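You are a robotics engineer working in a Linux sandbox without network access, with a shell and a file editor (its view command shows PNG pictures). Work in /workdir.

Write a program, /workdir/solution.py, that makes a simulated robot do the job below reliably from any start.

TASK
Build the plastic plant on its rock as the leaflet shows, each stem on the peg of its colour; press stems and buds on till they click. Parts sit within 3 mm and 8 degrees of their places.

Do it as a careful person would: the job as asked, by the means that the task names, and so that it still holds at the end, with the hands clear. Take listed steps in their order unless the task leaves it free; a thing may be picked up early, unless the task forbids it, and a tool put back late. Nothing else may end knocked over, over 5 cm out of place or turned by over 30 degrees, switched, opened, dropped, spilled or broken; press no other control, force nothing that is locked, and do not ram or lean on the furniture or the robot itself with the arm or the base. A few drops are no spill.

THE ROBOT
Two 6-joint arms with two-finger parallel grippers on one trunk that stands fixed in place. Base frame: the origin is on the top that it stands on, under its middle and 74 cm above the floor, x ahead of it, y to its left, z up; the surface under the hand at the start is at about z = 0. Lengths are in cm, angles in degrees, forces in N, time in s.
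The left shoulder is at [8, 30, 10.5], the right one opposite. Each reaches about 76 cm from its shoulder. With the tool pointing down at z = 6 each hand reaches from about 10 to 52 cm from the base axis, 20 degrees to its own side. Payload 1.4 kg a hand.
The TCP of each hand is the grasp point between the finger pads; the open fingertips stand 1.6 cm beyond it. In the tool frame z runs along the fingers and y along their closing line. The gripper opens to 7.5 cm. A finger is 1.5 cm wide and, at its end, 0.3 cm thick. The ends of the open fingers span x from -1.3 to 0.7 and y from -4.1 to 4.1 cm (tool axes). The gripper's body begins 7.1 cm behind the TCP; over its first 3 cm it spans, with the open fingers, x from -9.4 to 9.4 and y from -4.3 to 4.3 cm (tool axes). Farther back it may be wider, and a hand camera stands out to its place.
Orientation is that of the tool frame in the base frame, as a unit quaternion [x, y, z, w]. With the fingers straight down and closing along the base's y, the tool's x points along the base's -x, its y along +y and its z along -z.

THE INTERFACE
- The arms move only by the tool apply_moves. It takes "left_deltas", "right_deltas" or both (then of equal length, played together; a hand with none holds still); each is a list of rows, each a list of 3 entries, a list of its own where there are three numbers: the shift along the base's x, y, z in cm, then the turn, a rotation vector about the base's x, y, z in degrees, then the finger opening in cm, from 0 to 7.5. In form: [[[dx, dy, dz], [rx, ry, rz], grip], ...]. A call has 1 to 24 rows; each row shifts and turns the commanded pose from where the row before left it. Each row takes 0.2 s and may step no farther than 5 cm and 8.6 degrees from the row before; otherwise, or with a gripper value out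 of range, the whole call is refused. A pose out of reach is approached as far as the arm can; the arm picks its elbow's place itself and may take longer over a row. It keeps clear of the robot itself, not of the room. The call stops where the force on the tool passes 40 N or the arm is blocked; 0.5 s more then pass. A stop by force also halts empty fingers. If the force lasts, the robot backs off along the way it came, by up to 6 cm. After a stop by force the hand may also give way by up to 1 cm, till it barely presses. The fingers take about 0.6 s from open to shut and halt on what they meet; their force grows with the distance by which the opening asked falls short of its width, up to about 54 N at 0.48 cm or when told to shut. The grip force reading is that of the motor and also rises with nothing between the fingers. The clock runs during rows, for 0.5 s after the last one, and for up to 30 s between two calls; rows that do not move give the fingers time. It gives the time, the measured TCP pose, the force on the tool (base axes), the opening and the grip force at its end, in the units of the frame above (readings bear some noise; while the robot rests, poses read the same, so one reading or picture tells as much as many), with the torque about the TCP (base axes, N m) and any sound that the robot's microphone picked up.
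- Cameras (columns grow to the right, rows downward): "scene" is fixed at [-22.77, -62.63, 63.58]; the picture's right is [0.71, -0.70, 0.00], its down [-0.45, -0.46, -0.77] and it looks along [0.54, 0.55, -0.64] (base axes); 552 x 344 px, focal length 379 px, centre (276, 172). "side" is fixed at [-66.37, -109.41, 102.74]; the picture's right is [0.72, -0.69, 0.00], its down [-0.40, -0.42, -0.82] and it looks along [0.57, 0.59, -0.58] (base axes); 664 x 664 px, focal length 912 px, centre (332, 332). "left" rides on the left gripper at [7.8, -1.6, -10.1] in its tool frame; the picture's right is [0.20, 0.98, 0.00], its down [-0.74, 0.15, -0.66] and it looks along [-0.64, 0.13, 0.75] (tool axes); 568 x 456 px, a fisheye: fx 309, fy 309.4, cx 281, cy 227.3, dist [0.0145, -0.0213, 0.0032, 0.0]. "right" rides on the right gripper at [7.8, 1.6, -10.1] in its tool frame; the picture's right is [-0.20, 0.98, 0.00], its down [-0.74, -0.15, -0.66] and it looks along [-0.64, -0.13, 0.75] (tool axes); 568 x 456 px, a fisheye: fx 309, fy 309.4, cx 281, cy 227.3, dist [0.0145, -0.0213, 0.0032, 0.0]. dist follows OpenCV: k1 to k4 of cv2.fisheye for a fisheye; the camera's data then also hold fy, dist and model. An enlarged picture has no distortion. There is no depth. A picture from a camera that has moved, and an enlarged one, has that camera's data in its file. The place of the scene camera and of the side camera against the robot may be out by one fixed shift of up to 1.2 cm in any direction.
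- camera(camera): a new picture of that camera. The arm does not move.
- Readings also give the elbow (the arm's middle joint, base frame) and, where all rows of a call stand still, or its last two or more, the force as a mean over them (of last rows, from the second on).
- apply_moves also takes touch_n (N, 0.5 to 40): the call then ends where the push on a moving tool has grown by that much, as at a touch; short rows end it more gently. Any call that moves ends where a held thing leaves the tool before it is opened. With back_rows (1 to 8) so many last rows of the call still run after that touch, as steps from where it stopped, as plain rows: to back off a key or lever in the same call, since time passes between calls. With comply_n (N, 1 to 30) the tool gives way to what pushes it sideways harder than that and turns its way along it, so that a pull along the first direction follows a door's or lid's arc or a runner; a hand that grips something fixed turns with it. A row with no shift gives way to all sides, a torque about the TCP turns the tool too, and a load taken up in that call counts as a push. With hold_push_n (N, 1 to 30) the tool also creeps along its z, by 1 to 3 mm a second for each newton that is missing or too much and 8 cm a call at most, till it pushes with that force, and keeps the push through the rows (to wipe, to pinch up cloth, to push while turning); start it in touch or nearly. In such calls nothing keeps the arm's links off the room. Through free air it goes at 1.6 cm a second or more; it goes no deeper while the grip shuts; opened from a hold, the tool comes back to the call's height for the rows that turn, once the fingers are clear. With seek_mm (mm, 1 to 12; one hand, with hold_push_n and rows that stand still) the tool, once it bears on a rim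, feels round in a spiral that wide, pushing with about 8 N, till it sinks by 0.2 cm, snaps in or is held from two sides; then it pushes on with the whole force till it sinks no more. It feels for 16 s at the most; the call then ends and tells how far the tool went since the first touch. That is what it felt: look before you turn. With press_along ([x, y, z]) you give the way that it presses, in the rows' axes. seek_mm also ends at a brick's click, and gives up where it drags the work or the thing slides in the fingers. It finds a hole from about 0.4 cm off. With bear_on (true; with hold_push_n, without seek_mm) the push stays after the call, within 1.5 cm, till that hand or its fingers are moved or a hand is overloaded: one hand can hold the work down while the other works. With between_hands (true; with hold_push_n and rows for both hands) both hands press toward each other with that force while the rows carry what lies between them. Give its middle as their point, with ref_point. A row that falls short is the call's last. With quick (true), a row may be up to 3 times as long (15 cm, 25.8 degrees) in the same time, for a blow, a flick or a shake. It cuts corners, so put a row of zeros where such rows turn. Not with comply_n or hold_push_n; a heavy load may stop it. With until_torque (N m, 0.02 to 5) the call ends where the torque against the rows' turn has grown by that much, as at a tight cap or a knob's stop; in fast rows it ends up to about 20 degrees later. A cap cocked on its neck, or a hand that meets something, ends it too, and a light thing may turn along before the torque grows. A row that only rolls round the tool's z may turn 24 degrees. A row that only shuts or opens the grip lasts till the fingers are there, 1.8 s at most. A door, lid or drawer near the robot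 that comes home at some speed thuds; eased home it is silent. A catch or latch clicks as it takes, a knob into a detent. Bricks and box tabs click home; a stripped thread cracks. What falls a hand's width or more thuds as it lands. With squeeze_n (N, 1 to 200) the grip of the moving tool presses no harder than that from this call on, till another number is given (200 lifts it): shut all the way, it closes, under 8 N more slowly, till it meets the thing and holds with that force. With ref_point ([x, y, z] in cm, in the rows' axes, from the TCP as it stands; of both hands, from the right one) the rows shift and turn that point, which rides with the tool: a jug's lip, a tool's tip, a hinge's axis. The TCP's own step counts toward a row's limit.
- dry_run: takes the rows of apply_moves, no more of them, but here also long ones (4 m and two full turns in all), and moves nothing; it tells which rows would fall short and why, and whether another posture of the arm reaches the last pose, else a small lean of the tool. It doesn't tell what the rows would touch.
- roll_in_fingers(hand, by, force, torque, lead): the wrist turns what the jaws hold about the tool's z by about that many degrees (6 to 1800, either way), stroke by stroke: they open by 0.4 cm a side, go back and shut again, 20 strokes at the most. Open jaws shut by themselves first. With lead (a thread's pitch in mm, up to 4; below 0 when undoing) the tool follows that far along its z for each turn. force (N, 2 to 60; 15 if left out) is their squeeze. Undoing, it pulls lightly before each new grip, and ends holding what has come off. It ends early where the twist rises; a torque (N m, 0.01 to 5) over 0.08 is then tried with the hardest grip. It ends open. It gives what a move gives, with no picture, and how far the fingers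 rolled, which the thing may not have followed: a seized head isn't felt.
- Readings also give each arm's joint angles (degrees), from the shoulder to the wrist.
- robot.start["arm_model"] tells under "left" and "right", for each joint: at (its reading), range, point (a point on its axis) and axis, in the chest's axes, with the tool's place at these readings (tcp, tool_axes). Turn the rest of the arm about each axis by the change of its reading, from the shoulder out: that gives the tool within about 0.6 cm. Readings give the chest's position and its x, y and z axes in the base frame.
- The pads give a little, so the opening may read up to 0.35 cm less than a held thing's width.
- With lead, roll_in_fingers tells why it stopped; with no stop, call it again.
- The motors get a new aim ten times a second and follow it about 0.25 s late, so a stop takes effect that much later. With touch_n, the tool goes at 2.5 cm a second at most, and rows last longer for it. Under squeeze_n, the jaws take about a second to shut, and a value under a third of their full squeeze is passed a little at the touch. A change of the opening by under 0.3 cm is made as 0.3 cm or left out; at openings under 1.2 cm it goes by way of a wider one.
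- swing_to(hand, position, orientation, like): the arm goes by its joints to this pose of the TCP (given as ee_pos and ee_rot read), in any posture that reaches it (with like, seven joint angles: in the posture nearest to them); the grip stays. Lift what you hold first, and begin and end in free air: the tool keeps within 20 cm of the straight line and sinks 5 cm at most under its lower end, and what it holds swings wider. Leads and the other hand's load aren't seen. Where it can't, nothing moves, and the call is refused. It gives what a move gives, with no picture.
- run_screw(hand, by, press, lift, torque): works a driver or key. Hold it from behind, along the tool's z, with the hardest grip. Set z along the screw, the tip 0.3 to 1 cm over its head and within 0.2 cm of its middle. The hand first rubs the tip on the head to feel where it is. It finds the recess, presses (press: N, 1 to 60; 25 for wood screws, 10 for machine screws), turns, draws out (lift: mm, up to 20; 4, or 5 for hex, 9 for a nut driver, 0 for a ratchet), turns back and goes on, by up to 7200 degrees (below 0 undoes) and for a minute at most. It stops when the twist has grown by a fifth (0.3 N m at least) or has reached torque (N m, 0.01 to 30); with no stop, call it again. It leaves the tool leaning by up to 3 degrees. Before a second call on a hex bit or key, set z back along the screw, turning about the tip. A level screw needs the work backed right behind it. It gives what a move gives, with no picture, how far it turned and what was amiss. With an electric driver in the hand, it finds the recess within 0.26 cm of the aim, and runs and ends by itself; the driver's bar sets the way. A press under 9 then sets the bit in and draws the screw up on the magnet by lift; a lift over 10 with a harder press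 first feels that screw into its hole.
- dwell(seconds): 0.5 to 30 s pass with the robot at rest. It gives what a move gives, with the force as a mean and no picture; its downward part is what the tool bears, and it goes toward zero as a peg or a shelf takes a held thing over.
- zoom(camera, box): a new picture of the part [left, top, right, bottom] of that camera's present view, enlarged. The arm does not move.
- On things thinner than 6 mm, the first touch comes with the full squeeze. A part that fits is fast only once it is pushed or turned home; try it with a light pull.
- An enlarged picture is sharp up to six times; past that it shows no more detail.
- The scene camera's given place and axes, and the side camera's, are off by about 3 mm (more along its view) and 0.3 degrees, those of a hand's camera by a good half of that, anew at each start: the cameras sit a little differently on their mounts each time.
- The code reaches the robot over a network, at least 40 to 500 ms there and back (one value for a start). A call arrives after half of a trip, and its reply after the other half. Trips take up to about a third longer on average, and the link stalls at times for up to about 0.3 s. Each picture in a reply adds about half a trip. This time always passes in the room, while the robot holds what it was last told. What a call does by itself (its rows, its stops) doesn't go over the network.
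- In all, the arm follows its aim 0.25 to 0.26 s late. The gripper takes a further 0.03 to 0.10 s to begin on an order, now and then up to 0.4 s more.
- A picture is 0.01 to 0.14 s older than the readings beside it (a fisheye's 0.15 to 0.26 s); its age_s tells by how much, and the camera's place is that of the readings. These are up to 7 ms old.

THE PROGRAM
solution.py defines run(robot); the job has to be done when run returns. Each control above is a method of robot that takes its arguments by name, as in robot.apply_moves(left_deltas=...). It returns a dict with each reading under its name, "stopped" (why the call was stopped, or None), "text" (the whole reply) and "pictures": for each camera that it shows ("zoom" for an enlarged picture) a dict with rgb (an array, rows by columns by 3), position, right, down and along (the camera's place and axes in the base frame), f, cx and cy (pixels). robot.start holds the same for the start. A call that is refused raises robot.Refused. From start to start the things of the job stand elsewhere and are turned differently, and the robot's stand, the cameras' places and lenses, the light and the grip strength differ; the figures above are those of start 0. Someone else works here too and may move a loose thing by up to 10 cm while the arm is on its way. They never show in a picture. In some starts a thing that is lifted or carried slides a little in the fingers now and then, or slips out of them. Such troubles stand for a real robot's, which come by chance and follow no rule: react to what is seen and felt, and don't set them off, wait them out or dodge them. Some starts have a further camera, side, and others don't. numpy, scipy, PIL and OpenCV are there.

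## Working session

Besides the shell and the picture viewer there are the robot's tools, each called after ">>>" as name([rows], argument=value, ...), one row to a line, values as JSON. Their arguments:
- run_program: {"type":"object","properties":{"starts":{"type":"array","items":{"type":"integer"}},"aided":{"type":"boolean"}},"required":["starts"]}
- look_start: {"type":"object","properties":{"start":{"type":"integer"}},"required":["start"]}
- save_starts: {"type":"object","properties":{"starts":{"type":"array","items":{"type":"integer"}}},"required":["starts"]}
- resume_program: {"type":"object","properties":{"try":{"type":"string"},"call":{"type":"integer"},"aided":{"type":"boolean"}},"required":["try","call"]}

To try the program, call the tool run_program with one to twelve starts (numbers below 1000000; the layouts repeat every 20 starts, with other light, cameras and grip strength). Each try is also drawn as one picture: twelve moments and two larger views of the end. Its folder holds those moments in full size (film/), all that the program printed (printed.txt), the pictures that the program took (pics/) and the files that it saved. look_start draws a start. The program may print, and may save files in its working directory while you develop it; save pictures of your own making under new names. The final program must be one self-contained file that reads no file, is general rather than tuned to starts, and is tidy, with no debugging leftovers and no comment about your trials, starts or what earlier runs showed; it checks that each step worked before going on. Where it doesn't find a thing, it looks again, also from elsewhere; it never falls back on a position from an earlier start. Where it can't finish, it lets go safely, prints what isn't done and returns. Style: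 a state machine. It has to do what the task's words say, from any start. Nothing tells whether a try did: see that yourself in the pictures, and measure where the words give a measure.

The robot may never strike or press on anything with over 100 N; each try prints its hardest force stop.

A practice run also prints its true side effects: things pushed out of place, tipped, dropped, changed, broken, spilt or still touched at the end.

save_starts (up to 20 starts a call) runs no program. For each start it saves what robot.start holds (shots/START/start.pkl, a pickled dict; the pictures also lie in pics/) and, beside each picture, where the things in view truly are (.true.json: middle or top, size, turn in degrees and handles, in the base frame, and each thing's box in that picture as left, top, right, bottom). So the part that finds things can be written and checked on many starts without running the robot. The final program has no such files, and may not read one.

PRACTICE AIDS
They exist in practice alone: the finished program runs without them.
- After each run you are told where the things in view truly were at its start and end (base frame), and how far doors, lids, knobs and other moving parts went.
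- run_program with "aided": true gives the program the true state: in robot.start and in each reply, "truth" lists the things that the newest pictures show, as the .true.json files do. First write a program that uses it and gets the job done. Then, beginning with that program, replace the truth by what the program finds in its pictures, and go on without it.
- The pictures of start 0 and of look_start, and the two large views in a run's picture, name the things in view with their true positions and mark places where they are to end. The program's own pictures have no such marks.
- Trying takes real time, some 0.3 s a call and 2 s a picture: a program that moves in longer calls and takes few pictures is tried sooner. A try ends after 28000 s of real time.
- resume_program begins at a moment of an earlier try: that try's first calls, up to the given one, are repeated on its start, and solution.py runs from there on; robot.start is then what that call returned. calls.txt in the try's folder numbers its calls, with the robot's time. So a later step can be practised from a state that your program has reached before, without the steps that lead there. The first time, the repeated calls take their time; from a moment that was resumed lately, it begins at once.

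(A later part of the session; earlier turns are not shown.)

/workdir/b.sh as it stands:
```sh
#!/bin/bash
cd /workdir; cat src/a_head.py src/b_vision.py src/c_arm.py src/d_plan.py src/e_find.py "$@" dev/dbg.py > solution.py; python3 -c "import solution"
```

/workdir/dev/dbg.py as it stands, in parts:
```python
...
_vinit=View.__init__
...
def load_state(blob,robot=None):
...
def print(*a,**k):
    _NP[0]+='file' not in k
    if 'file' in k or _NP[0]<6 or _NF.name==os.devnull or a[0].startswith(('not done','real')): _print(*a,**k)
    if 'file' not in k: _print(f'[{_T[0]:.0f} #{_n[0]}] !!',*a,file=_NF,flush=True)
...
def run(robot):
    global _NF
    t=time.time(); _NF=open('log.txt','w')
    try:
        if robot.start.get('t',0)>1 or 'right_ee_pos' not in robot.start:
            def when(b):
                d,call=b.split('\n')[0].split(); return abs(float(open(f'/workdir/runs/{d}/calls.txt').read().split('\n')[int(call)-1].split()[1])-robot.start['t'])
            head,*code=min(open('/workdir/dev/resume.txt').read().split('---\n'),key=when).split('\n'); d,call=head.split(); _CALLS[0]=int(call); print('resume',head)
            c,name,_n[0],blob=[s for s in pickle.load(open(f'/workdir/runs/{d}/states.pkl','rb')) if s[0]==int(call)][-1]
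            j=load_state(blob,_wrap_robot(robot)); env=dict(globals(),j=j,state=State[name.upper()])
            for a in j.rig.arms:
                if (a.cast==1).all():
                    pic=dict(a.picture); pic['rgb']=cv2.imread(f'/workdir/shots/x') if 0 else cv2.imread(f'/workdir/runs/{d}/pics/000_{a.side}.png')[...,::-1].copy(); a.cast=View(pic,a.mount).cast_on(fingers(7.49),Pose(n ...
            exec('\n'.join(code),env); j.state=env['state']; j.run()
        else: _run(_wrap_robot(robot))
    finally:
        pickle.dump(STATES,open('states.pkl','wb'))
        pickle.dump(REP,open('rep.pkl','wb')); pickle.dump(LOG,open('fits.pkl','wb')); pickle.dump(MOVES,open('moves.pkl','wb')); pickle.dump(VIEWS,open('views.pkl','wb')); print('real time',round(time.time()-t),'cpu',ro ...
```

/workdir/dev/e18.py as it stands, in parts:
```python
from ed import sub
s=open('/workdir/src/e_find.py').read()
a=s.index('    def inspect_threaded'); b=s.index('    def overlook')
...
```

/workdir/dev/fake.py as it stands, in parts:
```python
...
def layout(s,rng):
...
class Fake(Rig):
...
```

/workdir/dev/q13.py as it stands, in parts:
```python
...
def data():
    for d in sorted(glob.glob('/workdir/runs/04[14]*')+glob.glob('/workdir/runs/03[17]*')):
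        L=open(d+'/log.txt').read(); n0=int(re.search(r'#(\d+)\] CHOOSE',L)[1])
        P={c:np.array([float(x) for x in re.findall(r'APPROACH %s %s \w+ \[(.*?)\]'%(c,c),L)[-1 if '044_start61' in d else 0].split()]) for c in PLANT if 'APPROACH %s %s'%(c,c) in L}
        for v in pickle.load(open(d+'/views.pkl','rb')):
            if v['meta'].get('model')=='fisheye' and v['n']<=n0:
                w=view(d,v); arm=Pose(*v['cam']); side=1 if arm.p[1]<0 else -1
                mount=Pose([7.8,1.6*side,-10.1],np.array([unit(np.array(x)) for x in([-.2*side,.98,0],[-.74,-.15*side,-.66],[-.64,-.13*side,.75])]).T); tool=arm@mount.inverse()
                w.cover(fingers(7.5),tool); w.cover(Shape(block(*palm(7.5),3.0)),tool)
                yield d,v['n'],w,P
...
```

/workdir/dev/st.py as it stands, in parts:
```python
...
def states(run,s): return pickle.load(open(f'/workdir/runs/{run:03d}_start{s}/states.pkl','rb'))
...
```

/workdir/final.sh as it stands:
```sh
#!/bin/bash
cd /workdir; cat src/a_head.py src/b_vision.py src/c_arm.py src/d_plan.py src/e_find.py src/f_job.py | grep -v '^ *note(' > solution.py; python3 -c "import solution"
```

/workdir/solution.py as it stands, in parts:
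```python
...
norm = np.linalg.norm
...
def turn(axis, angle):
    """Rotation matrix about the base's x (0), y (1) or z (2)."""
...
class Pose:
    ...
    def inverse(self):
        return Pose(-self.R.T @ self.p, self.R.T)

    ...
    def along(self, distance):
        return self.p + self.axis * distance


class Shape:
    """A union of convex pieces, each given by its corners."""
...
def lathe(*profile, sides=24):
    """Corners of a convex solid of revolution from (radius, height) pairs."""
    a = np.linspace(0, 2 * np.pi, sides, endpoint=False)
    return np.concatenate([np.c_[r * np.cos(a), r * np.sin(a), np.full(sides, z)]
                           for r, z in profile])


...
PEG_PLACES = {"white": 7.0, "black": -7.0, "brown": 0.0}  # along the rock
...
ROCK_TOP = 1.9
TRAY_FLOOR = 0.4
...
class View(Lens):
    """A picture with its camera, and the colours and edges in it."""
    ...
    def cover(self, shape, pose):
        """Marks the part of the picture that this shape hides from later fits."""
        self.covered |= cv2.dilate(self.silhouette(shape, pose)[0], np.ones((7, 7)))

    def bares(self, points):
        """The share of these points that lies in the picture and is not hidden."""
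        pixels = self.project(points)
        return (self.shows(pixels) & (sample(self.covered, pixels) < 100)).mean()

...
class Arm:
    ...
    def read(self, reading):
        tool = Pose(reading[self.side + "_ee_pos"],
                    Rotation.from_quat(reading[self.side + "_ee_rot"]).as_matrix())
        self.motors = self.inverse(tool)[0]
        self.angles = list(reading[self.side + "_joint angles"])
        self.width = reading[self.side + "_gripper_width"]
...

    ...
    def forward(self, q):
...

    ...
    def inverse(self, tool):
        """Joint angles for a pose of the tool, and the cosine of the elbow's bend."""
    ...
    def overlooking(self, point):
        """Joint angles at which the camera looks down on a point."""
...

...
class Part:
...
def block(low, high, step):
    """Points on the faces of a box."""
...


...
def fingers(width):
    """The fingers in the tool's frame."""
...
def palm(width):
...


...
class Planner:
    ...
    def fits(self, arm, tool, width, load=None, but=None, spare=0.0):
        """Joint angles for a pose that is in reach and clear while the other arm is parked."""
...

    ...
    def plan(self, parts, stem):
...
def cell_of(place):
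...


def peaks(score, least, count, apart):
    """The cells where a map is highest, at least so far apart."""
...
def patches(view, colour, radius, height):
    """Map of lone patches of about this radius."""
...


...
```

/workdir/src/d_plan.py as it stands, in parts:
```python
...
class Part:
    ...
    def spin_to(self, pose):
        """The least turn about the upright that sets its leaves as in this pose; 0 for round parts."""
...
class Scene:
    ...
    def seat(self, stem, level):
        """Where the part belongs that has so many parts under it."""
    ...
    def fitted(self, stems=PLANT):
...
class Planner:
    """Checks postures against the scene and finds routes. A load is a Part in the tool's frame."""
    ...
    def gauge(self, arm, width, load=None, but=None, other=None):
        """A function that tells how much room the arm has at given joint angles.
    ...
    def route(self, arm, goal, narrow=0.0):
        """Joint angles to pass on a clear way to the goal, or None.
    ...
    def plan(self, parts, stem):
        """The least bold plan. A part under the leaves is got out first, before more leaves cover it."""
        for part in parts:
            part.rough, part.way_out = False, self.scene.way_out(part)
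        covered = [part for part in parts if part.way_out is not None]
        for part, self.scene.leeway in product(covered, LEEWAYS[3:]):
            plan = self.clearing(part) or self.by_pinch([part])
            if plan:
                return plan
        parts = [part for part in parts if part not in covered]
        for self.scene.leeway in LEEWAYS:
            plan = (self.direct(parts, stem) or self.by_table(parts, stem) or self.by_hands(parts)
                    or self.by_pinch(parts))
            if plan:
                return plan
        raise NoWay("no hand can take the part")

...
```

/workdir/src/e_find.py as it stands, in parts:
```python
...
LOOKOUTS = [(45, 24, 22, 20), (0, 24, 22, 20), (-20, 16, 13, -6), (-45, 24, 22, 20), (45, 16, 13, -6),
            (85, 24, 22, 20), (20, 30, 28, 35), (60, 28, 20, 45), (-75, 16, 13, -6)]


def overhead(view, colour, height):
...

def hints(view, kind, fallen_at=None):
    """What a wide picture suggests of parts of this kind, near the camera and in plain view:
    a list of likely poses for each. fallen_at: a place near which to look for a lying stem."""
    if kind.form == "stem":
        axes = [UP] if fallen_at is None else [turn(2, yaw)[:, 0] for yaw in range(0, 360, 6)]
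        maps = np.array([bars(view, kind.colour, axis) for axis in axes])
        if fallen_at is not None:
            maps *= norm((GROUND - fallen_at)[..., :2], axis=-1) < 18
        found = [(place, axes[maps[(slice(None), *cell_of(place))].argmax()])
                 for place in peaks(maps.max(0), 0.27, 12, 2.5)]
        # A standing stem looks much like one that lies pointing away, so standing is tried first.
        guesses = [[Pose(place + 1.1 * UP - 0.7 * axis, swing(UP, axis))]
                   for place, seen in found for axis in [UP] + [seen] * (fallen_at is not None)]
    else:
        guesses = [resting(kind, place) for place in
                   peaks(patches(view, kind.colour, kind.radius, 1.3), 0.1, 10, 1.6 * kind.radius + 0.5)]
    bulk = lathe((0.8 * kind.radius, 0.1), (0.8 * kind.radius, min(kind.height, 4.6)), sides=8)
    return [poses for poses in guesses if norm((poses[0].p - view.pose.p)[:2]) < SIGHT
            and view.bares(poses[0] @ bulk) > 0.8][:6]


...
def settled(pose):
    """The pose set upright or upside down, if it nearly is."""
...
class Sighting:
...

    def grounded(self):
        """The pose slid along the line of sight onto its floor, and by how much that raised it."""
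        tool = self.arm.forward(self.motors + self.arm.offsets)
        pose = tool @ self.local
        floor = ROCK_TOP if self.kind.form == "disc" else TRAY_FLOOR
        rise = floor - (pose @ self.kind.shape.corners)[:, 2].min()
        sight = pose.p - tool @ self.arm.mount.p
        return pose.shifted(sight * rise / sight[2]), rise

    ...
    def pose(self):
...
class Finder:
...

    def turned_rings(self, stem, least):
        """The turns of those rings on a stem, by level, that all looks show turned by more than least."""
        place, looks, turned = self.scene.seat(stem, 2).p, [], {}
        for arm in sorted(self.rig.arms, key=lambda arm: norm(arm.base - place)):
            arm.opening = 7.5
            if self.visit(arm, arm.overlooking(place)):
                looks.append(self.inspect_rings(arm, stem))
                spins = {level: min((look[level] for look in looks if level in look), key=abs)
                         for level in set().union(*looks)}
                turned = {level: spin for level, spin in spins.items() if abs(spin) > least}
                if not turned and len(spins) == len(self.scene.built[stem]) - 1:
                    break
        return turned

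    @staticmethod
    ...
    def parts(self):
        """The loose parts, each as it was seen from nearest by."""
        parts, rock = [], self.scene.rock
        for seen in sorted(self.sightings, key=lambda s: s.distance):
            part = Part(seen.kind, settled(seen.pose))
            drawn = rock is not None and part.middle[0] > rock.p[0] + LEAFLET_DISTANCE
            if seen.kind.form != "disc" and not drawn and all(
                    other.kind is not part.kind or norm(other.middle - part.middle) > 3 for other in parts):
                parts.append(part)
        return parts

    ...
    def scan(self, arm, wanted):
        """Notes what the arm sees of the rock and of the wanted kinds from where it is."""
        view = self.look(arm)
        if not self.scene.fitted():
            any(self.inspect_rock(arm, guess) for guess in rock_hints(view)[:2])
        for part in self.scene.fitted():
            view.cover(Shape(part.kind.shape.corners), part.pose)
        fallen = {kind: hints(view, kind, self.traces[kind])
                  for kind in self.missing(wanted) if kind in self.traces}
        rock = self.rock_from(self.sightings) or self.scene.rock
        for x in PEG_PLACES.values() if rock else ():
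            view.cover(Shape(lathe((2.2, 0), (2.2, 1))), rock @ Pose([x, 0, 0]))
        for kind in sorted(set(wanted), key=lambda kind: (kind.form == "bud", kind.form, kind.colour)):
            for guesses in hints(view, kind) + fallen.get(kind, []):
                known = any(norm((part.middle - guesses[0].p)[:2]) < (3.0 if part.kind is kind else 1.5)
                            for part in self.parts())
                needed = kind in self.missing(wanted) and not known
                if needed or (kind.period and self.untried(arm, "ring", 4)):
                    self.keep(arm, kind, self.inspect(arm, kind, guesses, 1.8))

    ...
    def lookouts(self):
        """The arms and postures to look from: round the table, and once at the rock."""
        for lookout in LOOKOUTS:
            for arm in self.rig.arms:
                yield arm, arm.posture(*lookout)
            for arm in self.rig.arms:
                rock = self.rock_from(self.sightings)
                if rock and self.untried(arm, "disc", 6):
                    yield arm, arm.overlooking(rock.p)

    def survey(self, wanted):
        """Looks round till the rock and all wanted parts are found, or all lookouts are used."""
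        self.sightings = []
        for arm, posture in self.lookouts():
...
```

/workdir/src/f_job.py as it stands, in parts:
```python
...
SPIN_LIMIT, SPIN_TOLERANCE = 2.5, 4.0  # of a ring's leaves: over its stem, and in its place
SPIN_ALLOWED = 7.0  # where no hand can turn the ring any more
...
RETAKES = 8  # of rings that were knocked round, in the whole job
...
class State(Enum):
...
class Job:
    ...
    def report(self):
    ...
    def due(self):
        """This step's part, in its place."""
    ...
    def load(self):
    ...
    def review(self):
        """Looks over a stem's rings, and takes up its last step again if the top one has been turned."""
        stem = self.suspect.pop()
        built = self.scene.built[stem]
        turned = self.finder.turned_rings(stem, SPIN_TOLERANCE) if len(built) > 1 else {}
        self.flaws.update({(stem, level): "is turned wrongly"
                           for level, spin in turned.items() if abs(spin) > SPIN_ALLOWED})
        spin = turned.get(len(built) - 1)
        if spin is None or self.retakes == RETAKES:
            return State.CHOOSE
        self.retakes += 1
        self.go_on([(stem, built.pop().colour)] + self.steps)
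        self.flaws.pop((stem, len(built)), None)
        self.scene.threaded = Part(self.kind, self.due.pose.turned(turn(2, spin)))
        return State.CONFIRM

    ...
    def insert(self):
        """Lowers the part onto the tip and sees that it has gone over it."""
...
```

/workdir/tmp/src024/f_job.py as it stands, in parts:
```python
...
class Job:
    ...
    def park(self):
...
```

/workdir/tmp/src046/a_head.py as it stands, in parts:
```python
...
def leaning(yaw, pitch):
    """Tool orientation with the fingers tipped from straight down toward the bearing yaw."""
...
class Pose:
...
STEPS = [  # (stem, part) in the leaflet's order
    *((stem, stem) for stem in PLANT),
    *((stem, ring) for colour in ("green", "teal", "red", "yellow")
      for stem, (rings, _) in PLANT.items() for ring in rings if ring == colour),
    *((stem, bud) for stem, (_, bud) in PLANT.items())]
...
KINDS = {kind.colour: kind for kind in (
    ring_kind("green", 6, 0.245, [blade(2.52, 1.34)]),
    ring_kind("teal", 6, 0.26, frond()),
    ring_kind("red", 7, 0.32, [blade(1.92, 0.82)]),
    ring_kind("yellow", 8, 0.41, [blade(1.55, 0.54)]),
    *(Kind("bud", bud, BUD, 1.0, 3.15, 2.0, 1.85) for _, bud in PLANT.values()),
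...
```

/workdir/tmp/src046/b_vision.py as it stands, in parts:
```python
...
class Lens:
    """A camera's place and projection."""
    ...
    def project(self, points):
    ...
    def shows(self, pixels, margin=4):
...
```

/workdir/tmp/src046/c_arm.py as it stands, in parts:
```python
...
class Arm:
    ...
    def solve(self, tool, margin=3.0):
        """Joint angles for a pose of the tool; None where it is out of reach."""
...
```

View /workdir/tmp/m.png

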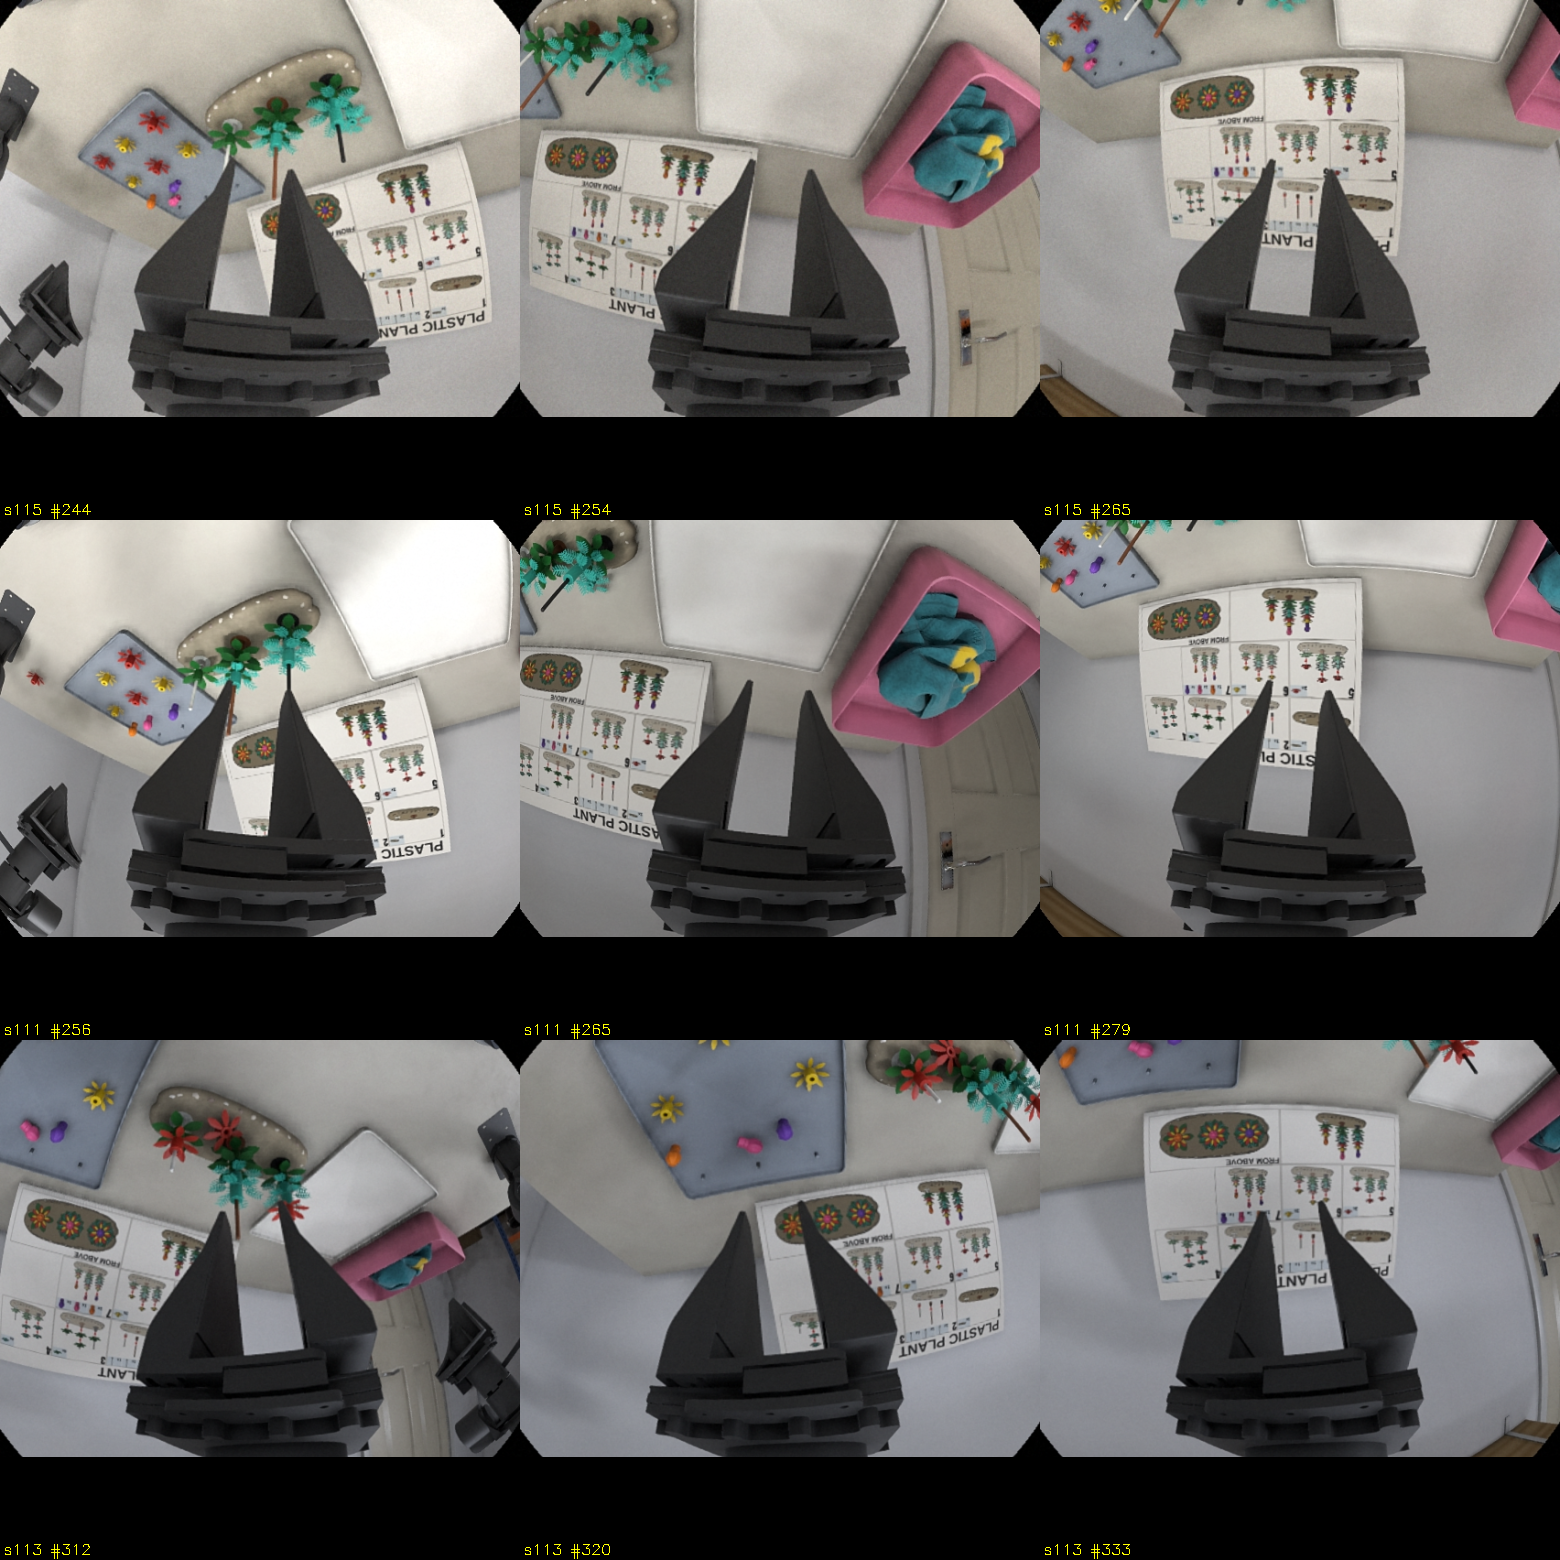

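```bash
cd /workdir; cp -r src tmp/src047; cd dev; cat > /tmp/lo.py <<'E'
import sys; sys.path.insert(0,'/workdir/dev')
from fake import *
for s in range(20):
    class R: start=pickle.load(open(f'/workdir/shots/{s%20}/start.pkl','rb'))
    rig=Fake(R); rig.legs=[]; sc=layout(s,np.random.default_rng(s)); P=Planner(rig,sc)
    for stem,c in STEPS[:-3]: sc.built[stem].append(KINDS[c])
    for a in rig.arms: P.park(a)
    out=[]
    for a in rig.arms:
        for ahead,side,h,yaw,pitch in ((10,12,19,90,20),(10,12,19,75,20),(10,12,19,100,15),(-8,12,19,75,25)):
            q=a.solve(Pose(sc.rock.p+[ahead,-side*a.sign,h],leaning(yaw*a.sign,pitch)))
            out.append('X' if q is None else 'ok' if P.route(a,q) else 'noway')
        out.append('|')
    print(s,sc.rock.p,*out)
E
cd ..; ./b.sh src/f_job.py; cd dev; python3 /tmp/lo.py; grep -n "JOINT_LIMITS =" -A2 ../src/c_arm.py; grep -n "def leaning" -A6 ../src/*.py; grep -n "def bares" -A10 ../src/b_vision.py; cat resume.txt
```

```text
0 [33.  -8.   1.9] X X X ok | X X X ok |
1 [33.  -7.7  1.9] X X X ok | X X X ok |
2 [33.   2.   1.9] X X X ok | X X X ok |
3 [33.   2.   1.9] X X X ok | X X X ok |
4 [33.   2.4  1.9] X X X ok | X X X ok |
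5 [33.  -8.   1.9] X X X ok | X X X ok |
6 [33.  22.   1.9] X X X X | X X X ok |
7 [33.  -3.   1.9] X X X ok | X X X ok |
8 [33.   2.   1.9] X X X ok | X X X ok |
9 [33.   2.   1.9] X X X ok | X X X ok |
10 [33.   2.   1.9] X X X ok | X X X ok |
11 [33.   2.   1.9] X X X ok | X X X ok |
12 [33.   2.   1.9] X X X ok | X X X ok |
13 [33.  -8.   1.9] X X X ok | X X X ok |
14 [33.   1.9  1.9] X X X ok | X X X ok |
15 [33.   7.   1.9] X X X ok | X X X ok |
16 [33.   2.   1.9] X X X ok | X X X ok |
17 [33.   2.   1.9] X X X ok | X X X ok |
18 [33.   2.   1.9] X X X ok | X X X ok |
19 [33.   2.   1.9] X X X ok | X X X ok |
6:JOINT_LIMITS = np.array([[-148, 173], [-88, 118], [2, 175], [-88, 88], [2, 178], [-118, 118]], float)
7-DEAD_BAND = np.array([0.45, 0.12, 1.05, 0.95, 0.78, 0.8])  # by this a moving joint trails its aim
8-LOAD_BAND = np.array([0.0162, 0.0125, 0.0118, 0.0066])     # the shoulder by more, per cm that
../src/a_head.py:66:def leaning(yaw, pitch):
../src/a_head.py-67-    """Tool orientation with the fingers tipped from straight down toward the bearing yaw."""
../src/a_head.py-68-    return turn(2, yaw) @ turn(1, -pitch) @ np.diag([-1.0, 1.0, -1.0])
../src/a_head.py-69-
../src/a_head.py-70-
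../src/a_head.py-71-class Pose:
../src/a_head.py-72-    def __init__(self, p, R=None):
130:    def bares(self, points):
131-        """The share of these points that lies in the picture and is not hidden."""
132-        pixels = self.project(points)
133-        return (self.shows(pixels) & (sample(self.covered, pixels) < 100)).mean()
134-
135-    def outline(self, shape, pose, hidden=None, spacing=3.0):
136-        """Points on the visible outline (in the shape's frame) and their normals in the picture."""
137-        mask, edges, pixels = self.silhouette(shape, pose)
138-        runs = pixels[edges[:, 1]] - pixels[edges[:, 0]]
139-        lengths = norm(runs, axis=1)
140-        ends = np.cumsum(lengths)
041_start66 853
---
041_start75 857
```

```bash
cd /workdir/dev; cat > /tmp/lo.py <<'E'
import sys; sys.path.insert(0,'/workdir/dev')
from fake import *
from collections import defaultdict
res=defaultdict(list)
for s in (0,2,6,15):
    class R: start=pickle.load(open(f'/workdir/shots/{s%20}/start.pkl','rb'))
    rig=Fake(R); rig.legs=[]; sc=layout(s,np.random.default_rng(s)); P=Planner(rig,sc)
    for stem,c in STEPS[:-3]: sc.built[stem].append(KINDS[c])
    for a in rig.arms: P.park(a)
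    pts=np.array([sc.rock.p*[1,1,0]+[x,y,1.3] for x in (4,5.5,7) for y in (-7,-3.5,0,3.5,7)])
    posts=np.array([p for f in sc.fitted() for p in f.posts(0)])
    for a in rig.arms:
        room=P.gauge(a,7.5)
        for ahead,side,h,yaw,pitch in product((4,7,10,13),(10,14,18),(10,13,16,19),(45,60,75,90,105),(5,15,25,35)):
            tool=Pose(sc.rock.p+[ahead,-side*a.sign,h],leaning(yaw*a.sign,pitch))
            q=a.solve(tool); sco=-1
            if q is not None and room(q)>2:
                lens=Lens(a.picture,tool@a.mount); px=lens.project(pts)
                vis=lens.shows(px,10)&((px[:,1]<170)|(abs(px[:,0]-250)>150))
                for i,p in enumerate(pts):
                    L=np.linspace(p,lens.pose.p,60)[4:]
                    x,y,z=L.T; g=np.maximum(np.hypot(x[:,None]-posts[:,0],y[:,None]-posts[:,1])-posts[:,2],z[:,None]-posts[:,3]).min()
                    vis[i]&=g>0
                sco=vis.sum()
            res[ahead,side,h,yaw,pitch].append(sco)
for k,v in sorted(res.items(),key=lambda kv:-sum(kv[1]))[:25]: print(k,np.array(v))
E
python3 /tmp/lo.py
```

```text
(13, 18, 10, 45, 25) [15 15 15 15 15 15 15 15]
(13, 18, 10, 45, 35) [15 15 15 15 15 15 15 15]
(13, 18, 10, 60, 35) [15 15 15 15 15 15 15 15]
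(13, 18, 13, 60, 35) [15 15 15 15 15 15 15 15]
(10, 18, 13, 45, 25) [14 15 14 15 14 15 14 15]
(13, 18, 13, 45, 35) [14 14 14 15 15 14 15 14]
(10, 18, 10, 45, 25) [13 15 13 15 13 15 13 15]
(10, 18, 13, 45, 35) [13 15 13 15 13 15 13 15]
(10, 14, 16, 60, 35) [14 13 14 14 14 14 14 14]
(4, 14, 13, 90, 35) [15 15 15 15 -1 15 15 15]
(4, 14, 16, 90, 35) [15 15 15 15 -1 15 15 15]
(7, 14, 16, 60, 35) [12 14 12 14 12 14 12 14]
(7, 14, 16, 75, 35) [15 15 15 15 -1 15 15 15]
(7, 18, 16, 75, 35) [15 15 15 15 -1 15 15 15]
(10, 10, 13, 60, 25) [15 15 15 15 15 -1 15 15]
(10, 10, 13, 75, 25) [15 15 15 15 15 -1 15 15]
(10, 14, 16, 60, 25) [15 15 15 15 15 -1 15 15]
(10, 18, 10, 45, 15) [15 15 15 15 15 -1 15 15]
(10, 18, 10, 45, 35) [12 14 12 14 12 14 12 14]
(10, 18, 13, 45, 15) [15 15 15 15 15 -1 15 15]
(10, 18, 16, 45, 25) [15 15 15 15 15 -1 15 15]
(10, 18, 16, 45, 35) [12 14 12 14 12 14 12 14]
(10, 18, 16, 60, 35) [15 15 15 15 -1 15 15 15]
(10, 18, 16, 75, 35) [15 15 15 15 -1 15 15 15]
(10, 18, 19, 60, 35) [15 15 15 15 -1 15 15 15]
```

```bash
cd /workdir/dev; cat > /tmp/h.py <<'E'
import sys,pickle,cv2,numpy as np; sys.path.insert(0,'/workdir')
import solution as S
from solution import *
def test(s,ns,colour,true):
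    d=f'/workdir/runs/047_start{s}'; V={v['n']:v for v in pickle.load(open(d+'/views.pkl','rb'))}
    ST=pickle.load(open(d+'/states.pkl','rb'))
    st=[x for x in ST if x[2]<ns[0] and x[1]=='survey'][-1]; j=load_state(st[3]); print(s,'call',st[0],st[2])
    kind=KINDS[colour]
    for n in ns:
        v=V[n]; pic=dict(v['meta']); pic['rgb']=cv2.imread(f'{d}/v/raw_{n:03d}.png')[...,::-1].copy()
        if pic['rgb'].shape[1]!=568: continue
        view=View.__new__(View); S._vinit(view,pic,Pose(*v['cam']),pic['cast'])
        arm=j.rig.arms[0 if v['cam'][0][1]>0 else 1]; tool=view.pose@arm.mount.inverse()
        view.cover(fingers(7.5),tool); view.cover(Shape(block(*palm(7.5),3.0)),tool)
        for part in j.scene.fitted(): view.cover(Shape(part.kind.shape.corners),part.pose)
        for x in PEG_PLACES.values(): view.cover(Shape(lathe((2.2,0),(2.2,1))),j.scene.rock@Pose([x,0,0]))
        bulk=lathe((0.8*kind.radius,0.1),(0.8*kind.radius,1.8),sides=8)
        m=patches(view,colour,kind.radius,1.3)
        print('  ',n,[(p[:2].round(0).tolist(),round(float(m[tuple(cell_of(p))]),2),round(view.bares(Pose(p)@bulk),2)) for p in peaks(m,0.07,10,1.6*kind.radius+.5) if norm(p[:2]-j.scene.rock.p[:2])<16])
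test(113,[311,312,316,320,330,331,334,335],'red',0)
test(115,[244,248,254,256,259,269],'teal',0)
test(111,[256,259,265,268,273,274],'teal',0)
test(112,[527,528,529,530,531,532,533,534,535,536,537,538],'yellow',0)
E
sed -i 's/^def test(s,ns,colour,true):/def test(s,ns,colour,true):/' /tmp/h.py; python3 /tmp/h.py; grep -n "SURVEY\|call " ../runs/047_start115/log.txt | sed -n 1,200p | grep -n "#24[0-9]\|#27[0-9]"
```

```text
113 call 1103 310
   311 [([31.0, -12.0], 0.27, np.float64(0.56))]
   312 [([31.0, -10.0], 0.33, np.float64(0.75))]
   316 []
   320 [([31.0, -10.0], 0.3, np.float64(0.19))]
   330 [([31.0, -12.0], 0.31, np.float64(0.56))]
   331 [([31.0, -10.0], 0.3, np.float64(0.75))]
   334 [([32.0, -12.0], 0.24, np.float64(0.56))]
   335 [([31.0, -10.0], 0.26, np.float64(0.62))]
115 call 841 243
   244 []
   248 []
   254 [([40.0, 15.0], 0.37, np.float64(0.62))]
   256 [([39.0, 15.0], 0.36, np.float64(0.69))]
   259 []
   269 []
111 call 874 255
   256 []
   259 []
   265 []
   268 []
   273 []
   274 []
112 call 1934 526
   527 []
   528 []
   529 []
   530 []
   531 []
   532 []
   533 []
   534 []
   535 []
   536 []
   537 []
   538 []
29:304:[1544 #243] SURVEY
30:310:[1756 #272] call 952
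31:317:[1771 #273] call 958
32:328:[1791 #275] call 967
33:332:[1807 #276] call 973
34:335:[1807 #276] SURVEY
```

```bash
cd /workdir/dev; cat ed.py; cat > /tmp/e29.py <<'E'
import sys; sys.path.insert(0,'/workdir/dev')
def sub(f,a,b):
    p='/workdir/src/'+f; s=open(p).read(); assert s.count(a)==1,(f,a,s.count(a)); open(p,'w').write(s.replace(a,b))
sub('e_find.py','''            (85, 24, 22, 20), (20, 30, 28, 35), (60, 28, 20, 45), (-75, 16, 13, -6)]
''','''            (85, 24, 22, 20), (20, 30, 28, 35), (60, 28, 20, 45), (-75, 16, 13, -6)]
SIDE_LOOKOUTS = [(10, 14, 16), (13, 18, 13)]  # from the rock, to see behind the plant
''')
sub('e_find.py','''def hints(view, kind, fallen_at=None):
    """What a wide picture suggests of parts of this kind, near the camera and in plain view:
    a list of likely poses for each. fallen_at: a place near which to look for a lying stem."""
''','''def hints(view, kind, bare, fallen_at=None):
    """What a wide picture suggests of parts of this kind near the camera: likely poses for each.

    bare: the share of a part that has to be in plain view.
    fallen_at: a place near which to look for a lying stem.
    """
''')
sub('e_find.py','view.bares(poses[0] @ bulk) > 0.8][:6]','view.bares(poses[0] @ bulk) > bare][:6]')
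sub('e_find.py','''        fallen = {kind: hints(view, kind, self.traces[kind])
''','''        bare = 0.5 if self.fruitless and self.scene.fitted() else 0.8
        fallen = {kind: hints(view, kind, bare, self.traces[kind])
''')
sub('e_find.py','hints(view, kind) + fallen','hints(view, kind, bare) + fallen')
sub('e_find.py','''    def grounded(self):
        """The pose slid along the line of sight onto its floor, and by how much that raised it."""
        tool = self.arm.forward(self.motors + self.arm.offsets)
        pose = tool @ self.local
        floor = ROCK_TOP if self.kind.form == "disc" else TRAY_FLOOR
''','''    def grounded(self, on_rock=False):
        """The pose slid along the line of sight onto its floor, and by how much that raised it."""
        tool = self.arm.forward(self.motors + self.arm.offsets)
        pose = tool @ self.local
        floor = ROCK_TOP if on_rock or self.kind.form == "disc" else TRAY_FLOOR
''')
sub('e_find.py','''            part = Part(seen.kind, settled(seen.pose))
''','''            on_rock = rock is not None and self.scene.floor(seen.pose.along(seen.kind.height / 2)) > 0
            part = Part(seen.kind, settled(seen.grounded(on_rock)[0]))
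''')
sub('e_find.py','''        """The arms and postures to look from: round the table, and once at the rock."""
''','''        """The arms and postures to look from: round the table, once at the rock, and behind the plant."""
''')
sub('e_find.py','''                    yield arm, arm.overlooking(rock.p)
''','''                    yield arm, arm.overlooking(rock.p)
        for place, arm in product(SIDE_LOOKOUTS, self.rig.arms) if self.scene.fitted() else ():
            tool = Pose(self.scene.rock.p + np.array([1, -arm.sign, 1]) * place, leaning(60 * arm.sign, 35))
            yield arm, self.planner.fits(arm, tool, 7.5, spare=0.8)
''')
E
python3 /tmp/e29.py; cd ..; ./b.sh src/f_job.py; cd dev; cat > /tmp/p.py <<'E'
import sys,pickle,cv2,time,numpy as np; sys.path.insert(0,'/workdir')
import solution as S
from solution import *
def test(s,n,colour,p,yaw):
    d=f'/workdir/runs/047_start{s}'; ST=pickle.load(open(d+'/states.pkl','rb'))
    st=[x for x in ST if x[2]<=n and x[1]=='survey'][-1]; j=load_state(st[3]); j.rig.permits=lambda a,p:True
    print(s,'call',st[0],'lookouts',[q is not None for a,q in j.finder.lookouts()][-4:])
    part=Part(KINDS[colour],Pose(p,turn(2,yaw))); j.scene.loose.append(part); t=time.time()
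    try:
        pl=j.planner.plan([part],j.stem); print('  ',pl.arm.side,j.scene.leeway,'way',part.way_out,'axis',pl.tool.axis,'spot',pl.spot and pl.spot.p,round(time.time()-t))
    except Trouble as e: print('  ',e,round(time.time()-t))
test(113,310,'red',[31.2,-10.7,2.2],-62)
test(115,243,'teal',[40.1,14.1,0],5)
test(111,255,'teal',[38.6,5.6,0.1],34)
E
python3 /tmp/p.py
```

```text
def sub(path,*pairs):
    s=open('/workdir/'+path).read()
    for a,b in pairs:
        assert s.count(a)==1,(path,a,s.count(a))
        s=s.replace(a,b)
    open('/workdir/'+path,'w').write(s)
113 call 1103 lookouts [True, True, True, True]
   no hand can take the part 5
115 call 841 lookouts [True, True, True, True]
   left Leeway(verge=6.5, spare=0.5, brush=0.0, pitch=71.0, anyhow=False) way None axis [-0.26 -0.56 -0.79] spot [35.98 23.92  0.34] 2
111 call 874 lookouts [True, True, True, True]
   left Leeway(verge=20, spare=0, brush=2.0, pitch=135, anyhow=True) way [ 0.5 -0.   0. ] axis [-0.37 -0.49 -0.79] spot [36.   19.01  0.3 ] 4
```

```bash
cd /workdir; printf '047_start115 841\nj.steps=j.steps[:1]\n---\n047_start111 874\nj.steps=j.steps[:1]\n' > dev/resume.txt; cat dev/resume.txt; sed -n 841p runs/047_start115/calls.txt | cut -c1-100; sed -n 874p runs/047_start111/calls.txt | cut -c1-100
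```

```text
047_start115 841
j.steps=j.steps[:1]
---
047_start111 874
j.steps=j.steps[:1]
841 1544.6 s zoom
874 1638.6 s zoom
```

>>> resume_program(try="047_start115", call=841)

```text
start 115: the program ran to its end; ended at 1979 s after 205 calls; force stops 0; side effects: none; picture: runs/048_start115/film.png
truly, at the start (base frame, cm): cast rock base middle [33.0, 7.0, 1.4], turned -90.0 degrees; broad green leaf ring middle [45.0, 23.8, 1.3], turned 90.0 degrees; feathery teal leaf ring middle [45.0, 31.7, 1.3], turned 113.0 degrees; feathery teal leaf ring middle [36.0, 31.7, 1.3], turned 136.0 degrees; red leaf ring middle [33.7, -17.7, 1.3], turned 159.0 degrees; small yellow leaf ring middle [33.8, -25.7, 1.3], turned -178.0 degrees; broad green leaf ring middle [36.0, 39.6, 1.3], turned 101.0 degrees; broad green leaf ring middle [36.0, 23.8, 1.3], turned 124.0 degrees; feathery teal leaf ring middle [27.0, 39.6, 1.3], turned 147.0 degrees; feathery teal leaf ring middle [27.0, 31.7, 1.3], turned 170.0 degrees; red leaf ring middle [26.6, -25.7, 1.3], turned -167.0 degrees; small yellow leaf ring middle [33.8, -9.7, 1.3], turned -144.0 degrees; broad green leaf ring middle [27.0, 23.8, 1.3], turned 112.0 degrees; red leaf ring middle [26.6, -9.6, 1.3], turned 135.0 degrees; small yellow leaf ring middle [26.7, -17.7, 1.3], turned 158.0 degrees; black plant stem middle [46.0, -25.7, 6.3], turned -90.0 degrees
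truly, at the end (base frame, cm): cast rock base middle [33.0, 7.0, 1.4], turned -90.0 degrees; broad green leaf ring middle [32.9, 7.0, 4.5], turned 88.0 degrees; feathery teal leaf ring middle [33.0, 14.0, 8.1], turned 79.0 degrees; feathery teal leaf ring middle [33.0, 14.0, 6.3], turned 114.0 degrees; red leaf ring middle [33.6, -17.4, 1.3], turned 160.0 degrees; small yellow leaf ring middle [33.8, -25.4, 1.3], turned -177.0 degrees; broad green leaf ring middle [33.0, 0.0, 4.5], turned 30.0 degrees; broad green leaf ring middle [33.0, 7.1, 6.3], turned 174.0 degrees; feathery teal leaf ring middle [32.9, 7.1, 9.9], turned 44.0 degrees; feathery teal leaf ring middle [33.0, 7.0, 8.1], turned 79.0 degrees; red leaf ring middle [26.6, -25.6, 1.3], turned -166.0 degrees; small yellow leaf ring middle [33.6, -9.4, 1.3], turned -143.0 degrees; broad green leaf ring middle [33.0, 14.0, 4.5], turned 85.0 degrees; red leaf ring middle [26.4, -9.4, 1.3], turned 136.0 degrees; small yellow leaf ring middle [26.6, -17.5, 1.3], turned 159.0 degrees; black plant stem middle [33.0, 14.0, 7.7], turned -36.0 degrees
resume 047_start115 841
real time 434 cpu 24
```

>>> resume_program(try="047_start111", call=874)

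```text
start 111: the program ran to its end; ended at 3407 s after 866 calls; force stops 0; side effects: none; picture: runs/049_start111/film.png
truly, at the start (base frame, cm): cast rock base middle [33.0, 2.0, 1.4], turned -90.0 degrees; broad green leaf ring middle [45.0, 18.8, 1.3], turned 90.0 degrees; feathery teal leaf ring middle [45.0, 26.7, 1.3], turned 113.0 degrees; feathery teal leaf ring middle [36.0, 26.7, 1.3], turned 136.0 degrees; red leaf ring middle [33.7, -22.7, 1.3], turned 159.0 degrees; small yellow leaf ring middle [33.8, -30.7, 1.3], turned -178.0 degrees; broad green leaf ring middle [36.0, 34.6, 1.3], turned 101.0 degrees; broad green leaf ring middle [36.0, 18.8, 1.3], turned 124.0 degrees; feathery teal leaf ring middle [27.0, 34.6, 1.3], turned 147.0 degrees; feathery teal leaf ring middle [27.0, 26.7, 1.3], turned 170.0 degrees; red leaf ring middle [16.1, -38.4, 0.9], turned -49.0 degrees; small yellow leaf ring middle [33.8, -14.7, 1.3], turned -144.0 degrees; broad green leaf ring middle [27.0, 18.8, 1.3], turned 112.0 degrees; red leaf ring middle [26.6, -14.6, 1.3], turned 135.0 degrees; small yellow leaf ring middle [26.7, -22.7, 1.3], turned 158.0 degrees; black plant stem middle [46.0, -30.7, 6.3], turned -90.0 degrees
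truly, at the end (base frame, cm): cast rock base middle [33.0, 2.0, 1.4], turned -90.0 degrees; broad green leaf ring middle [33.0, 2.0, 6.3], turned 57.0 degrees; feathery teal leaf ring middle [32.9, 9.0, 8.1], turned 78.0 degrees; feathery teal leaf ring middle [33.0, 9.1, 6.3], turned 114.0 degrees; red leaf ring middle [33.7, -22.7, 1.3], turned 159.0 degrees; small yellow leaf ring middle [33.8, -30.8, 1.3], turned -178.0 degrees; broad green leaf ring middle [33.0, 8.9, 4.5], turned 29.0 degrees; broad green leaf ring middle [33.0, -4.9, 4.5], turned 91.0 degrees; feathery teal leaf ring middle [38.6, 5.6, 1.0], turned 34.0 degrees; feathery teal leaf ring middle [33.0, 2.0, 8.1], turned 80.0 degrees; red leaf ring middle [16.1, -38.4, 0.9], turned -49.0 degrees; small yellow leaf ring middle [33.8, -14.8, 1.3], turned -144.0 degrees; broad green leaf ring middle [33.0, 2.0, 4.5], turned -30.0 degrees; red leaf ring middle [26.6, -14.7, 1.3], turned 135.0 degrees; small yellow leaf ring middle [26.7, -22.8, 1.3], turned 158.0 degrees; black plant stem middle [33.0, 9.0, 7.7], turned -29.0 degrees
resume 047_start111 874
choose: no hand can take the part
choose: no hand can take the part
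choose: no hand can take the part
choose: no hand can take the part
not done at the brown peg: teal ring
real time 1428 cpu 44
```

```bash
cd /workdir/dev; cat > /tmp/p.py <<'E'
import sys,pickle,cv2,time,numpy as np; sys.path.insert(0,'/workdir')
import solution as S
from solution import *
ST=pickle.load(open('/workdir/runs/049_start111/states.pkl','rb'))
for st in ST:
    if st[1]=='choose':
        j=load_state(st[3]); print(st[0],st[2],[(p.pose.p,round(p.pose.tilt)) for p in j.scene.loose if p.kind.colour=='teal'],j.scene.bounds,j.scene.rock.p)
E
python3 /tmp/p.py; python3 - <<'E'
import pickle
V=pickle.load(open('/workdir/runs/049_start111/views.pkl','rb'))
print([(v['n'],'W' if v['meta']['rgb'][1]==568 else 'z',v['cam'][0].round(0).tolist()) for v in V if v['cam'][0][0]>24][:12])
E
```

```text
969 275 [(array([38.67,  6.36,  2.29]), 163)] (np.float64(49.62418887793186), np.float64(-39.348025678081726), np.float64(35.17406137728937)) [32.86  2.18  1.93]
1065 295 [(array([38.71,  6.35,  2.29]), 164)] (np.float64(49.62418887793186), np.float64(-39.348025678081726), np.float64(35.17406137728937)) [32.86  2.18  1.93]
1161 315 [(array([38.67,  6.37,  2.29]), 163)] (np.float64(49.62418887793186), np.float64(-39.348025678081726), np.float64(35.17406137728937)) [32.86  2.18  1.93]
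1257 335 [(array([38.75,  6.37,  2.29]), 164)] (np.float64(49.62418887793186), np.float64(-39.348025678081726), np.float64(35.17406137728937)) [32.86  2.18  1.93]
1353 355 [(array([38.71,  6.36,  2.29]), 164)] (np.float64(49.62418887793186), np.float64(-39.348025678081726), np.float64(35.17406137728937)) [32.86  2.18  1.93]
1449 375 [(array([38.7 ,  6.32,  2.29]), 163)] (np.float64(49.62418887793186), np.float64(-39.348025678081726), np.float64(35.17406137728937)) [32.86  2.18  1.93]
1545 395 [(array([38.73,  6.31,  2.29]), 164)] (np.float64(49.62418887793186), np.float64(-39.348025678081726), np.float64(35.17406137728937)) [32.86  2.18  1.93]
1641 415 [(array([38.68,  6.34,  2.29]), 163)] (np.float64(49.62418887793186), np.float64(-39.348025678081726), np.float64(35.17406137728937)) [32.86  2.18  1.93]
1737 435 [(array([38.73,  6.33,  2.29]), 164)] (np.float64(49.62418887793186), np.float64(-39.348025678081726), np.float64(35.17406137728937)) [32.86  2.18  1.93]
1737 435 [(array([38.73,  6.33,  2.29]), 164)] (np.float64(49.62418887793186), np.float64(-39.348025678081726), np.float64(35.17406137728937)) [32.86  2.18  1.93]
[(274, 'W', [35.0, 26.0, 22.0]), (275, 'W', [35.0, 26.0, 22.0]), (294, 'W', [35.0, 26.0, 21.0]), (295, 'W', [35.0, 26.0, 21.0]), (314, 'W', [35.0, 26.0, 22.0]), (315, 'W', [35.0, 26.0, 22.0]), (334, 'W', [35.0, 26.0, 22.0]), (335, 'W', [35.0, 26.0, 22.0]), (354, 'W', [35.0, 26.0, 22.0]), (355, 'W', [35.0, 26.0, 22.0]), (374, 'W', [35.0, 26.0, 22.0]), (375, 'W', [35.0, 26.0, 22.0])]
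```

```bash
cd /workdir/dev; cat > /tmp/e30.py <<'E'
import sys; sys.path.insert(0,'/workdir/dev')
from ed import sub
sub('src/d_plan.py',('''        parts = [part for part in parts if part not in covered]
''','''        parts = [part for part in parts if part not in covered] or parts
'''))
sub('src/e_find.py',('''    def turned_rings(self, stem, least):
        """The turns of those rings on a stem, by level, that all looks show turned by more than least."""
        place, looks, turned = self.scene.seat(stem, 2).p, [], {}
''','''    def ring_spins(self, stem, tolerance):
        """How far each ring on a stem is turned at the least, by level. In doubt both hands look."""
        place, looks, spins = self.scene.seat(stem, 2).p, [], {}
'''),('''                turned = {level: spin for level, spin in spins.items() if abs(spin) > least}
                if not turned and len(spins) == len(self.scene.built[stem]) - 1:
                    break
        return turned
''','''                if sum(abs(spin) < tolerance for spin in spins.values()) == len(self.scene.built[stem]) - 1:
                    break
        return spins
'''))
sub('src/f_job.py',('''        turned = self.finder.turned_rings(stem, SPIN_TOLERANCE) if len(built) > 1 else {}
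        self.flaws.update({(stem, level): "is turned wrongly"
                           for level, spin in turned.items() if abs(spin) > SPIN_ALLOWED})
        spin = turned.get(len(built) - 1)
        if spin is None or self.retakes == RETAKES:
            return State.CHOOSE
''','''        spins = self.finder.ring_spins(stem, SPIN_TOLERANCE) if len(built) > 1 else {}
        for level, spin in spins.items():
            if abs(spin) > SPIN_ALLOWED:
                self.flaws[stem, level] = "is turned wrongly"
            elif built[level].period:
                self.flaws.pop((stem, level), None)
        spin = spins.get(len(built) - 1, 0.0)
        if abs(spin) < SPIN_TOLERANCE or self.retakes == RETAKES:
            return State.CHOOSE
'''))
E
python3 /tmp/e30.py; cd ..; grep -n "def spun" -A6 src/*.py; grep -n "def unit" -A3 src/*.py; grep -c "ring white 4 orange" runs/047_start112/log.txt; ./b.sh src/f_job.py; cd dev
cat > /tmp/r.py <<'E'
# replay REVIEW offline on the saved pictures
import sys,pickle,cv2,numpy as np; sys.path.insert(0,'/workdir')
import solution as S
from solution import *
def test(s,n0):
    d=f'/workdir/runs/047_start{s}'; V={v['n']:v for v in pickle.load(open(d+'/views.pkl','rb'))}
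    st=[x for x in pickle.load(open(d+'/states.pkl','rb')) if x[2]==n0 and x[1]=='choose'][0]; j=load_state(st[3]); n=[n0]
    def look(arm,point=None,radius=None):
        n[0]+=1; v=V[n[0]]; pic=dict(v['meta']); pic['rgb']=cv2.imread(f'{d}/v/raw_{n[0]:03d}.png')[...,::-1].copy()
        view=View.__new__(View); S._vinit(view,pic,Pose(*v['cam']),pic['cast']); return view
    j.finder.look=look; j.finder.visit=lambda a,q:True; S.match=S._match
    while j.suspect:
        state=j.review(); print(s,n[0],state,j.flaws,j.steps[:1],j.scene.threaded and round(j.scene.threaded.spin_to(j.due.pose)))
        if state is not State.CHOOSE: break
    j.steps=[]; j.report()
test(110,168); test(110,350); test(113,249); test(113,302)
E
python3 /tmp/r.py; python3 unused.py; cd ..; ./final.sh; awk 'length>112' solution.py; wc solution.py; grep -n "note(\|dbg\|open(" solution.py; python3 -m pyflakes solution.py 2>&1 | head
```

```text
src/b_vision.py:235:def spun(pose, span, step=4.0):
src/b_vision.py-236-    """The pose turned about its own axis by every step within the span."""
src/b_vision.py-237-    return [pose.turned(rotation(pose.axis * a)) for a in np.arange(-span / 2, span / 2 + 0.1, step)]
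src/b_vision.py-238-
src/b_vision.py-239-
src/b_vision.py-240-def tipped(pose, span, step):
src/b_vision.py-241-    """The pose leant to every side by every step up to the span."""
src/a_head.py:27:def unit(v):
src/a_head.py-28-    return v / (norm(v, axis=-1, keepdims=True) + 1e-12)
src/a_head.py-29-
src/a_head.py-30-
2
110 169 State.CHOOSE {} [('brown', 'green')] None
110 171 State.CONFIRM {} [('black', 'green')] -9
110 351 State.CHOOSE {} [('brown', 'yellow')] None
110 352 State.CHOOSE {} [('brown', 'yellow')] None
110 354 State.CHOOSE {} [('brown', 'yellow')] None
113 250 State.CHOOSE {} [('black', 'red')] None
113 251 State.CHOOSE {} [('black', 'red')] None
113 253 State.CHOOSE {('white', 1): 'is turned wrongly'} [('black', 'red')] None
not done at the white peg: the green ring is turned wrongly
113 303 State.CHOOSE {('white', 1): 'is turned wrongly'} [('brown', 'red')] None
113 304 State.CHOOSE {('white', 1): 'is turned wrongly'} [('brown', 'red')] None
113 306 State.CONFIRM {} [('white', 'red')] 10
['confirm', 'persistent_load', 'set_down', 'reducer_override', 'persistent_id', 'review', '__getattr__', '__matmul__', 'give_up']
run {'_NF', 'c'}
persistent_id {'s'}
reducer_override {'s'}
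persistent_load {'s'}
__getattr__ {'s'}
  2374  13751 113840 solution.py
python3.13: No module named pyflakes
```

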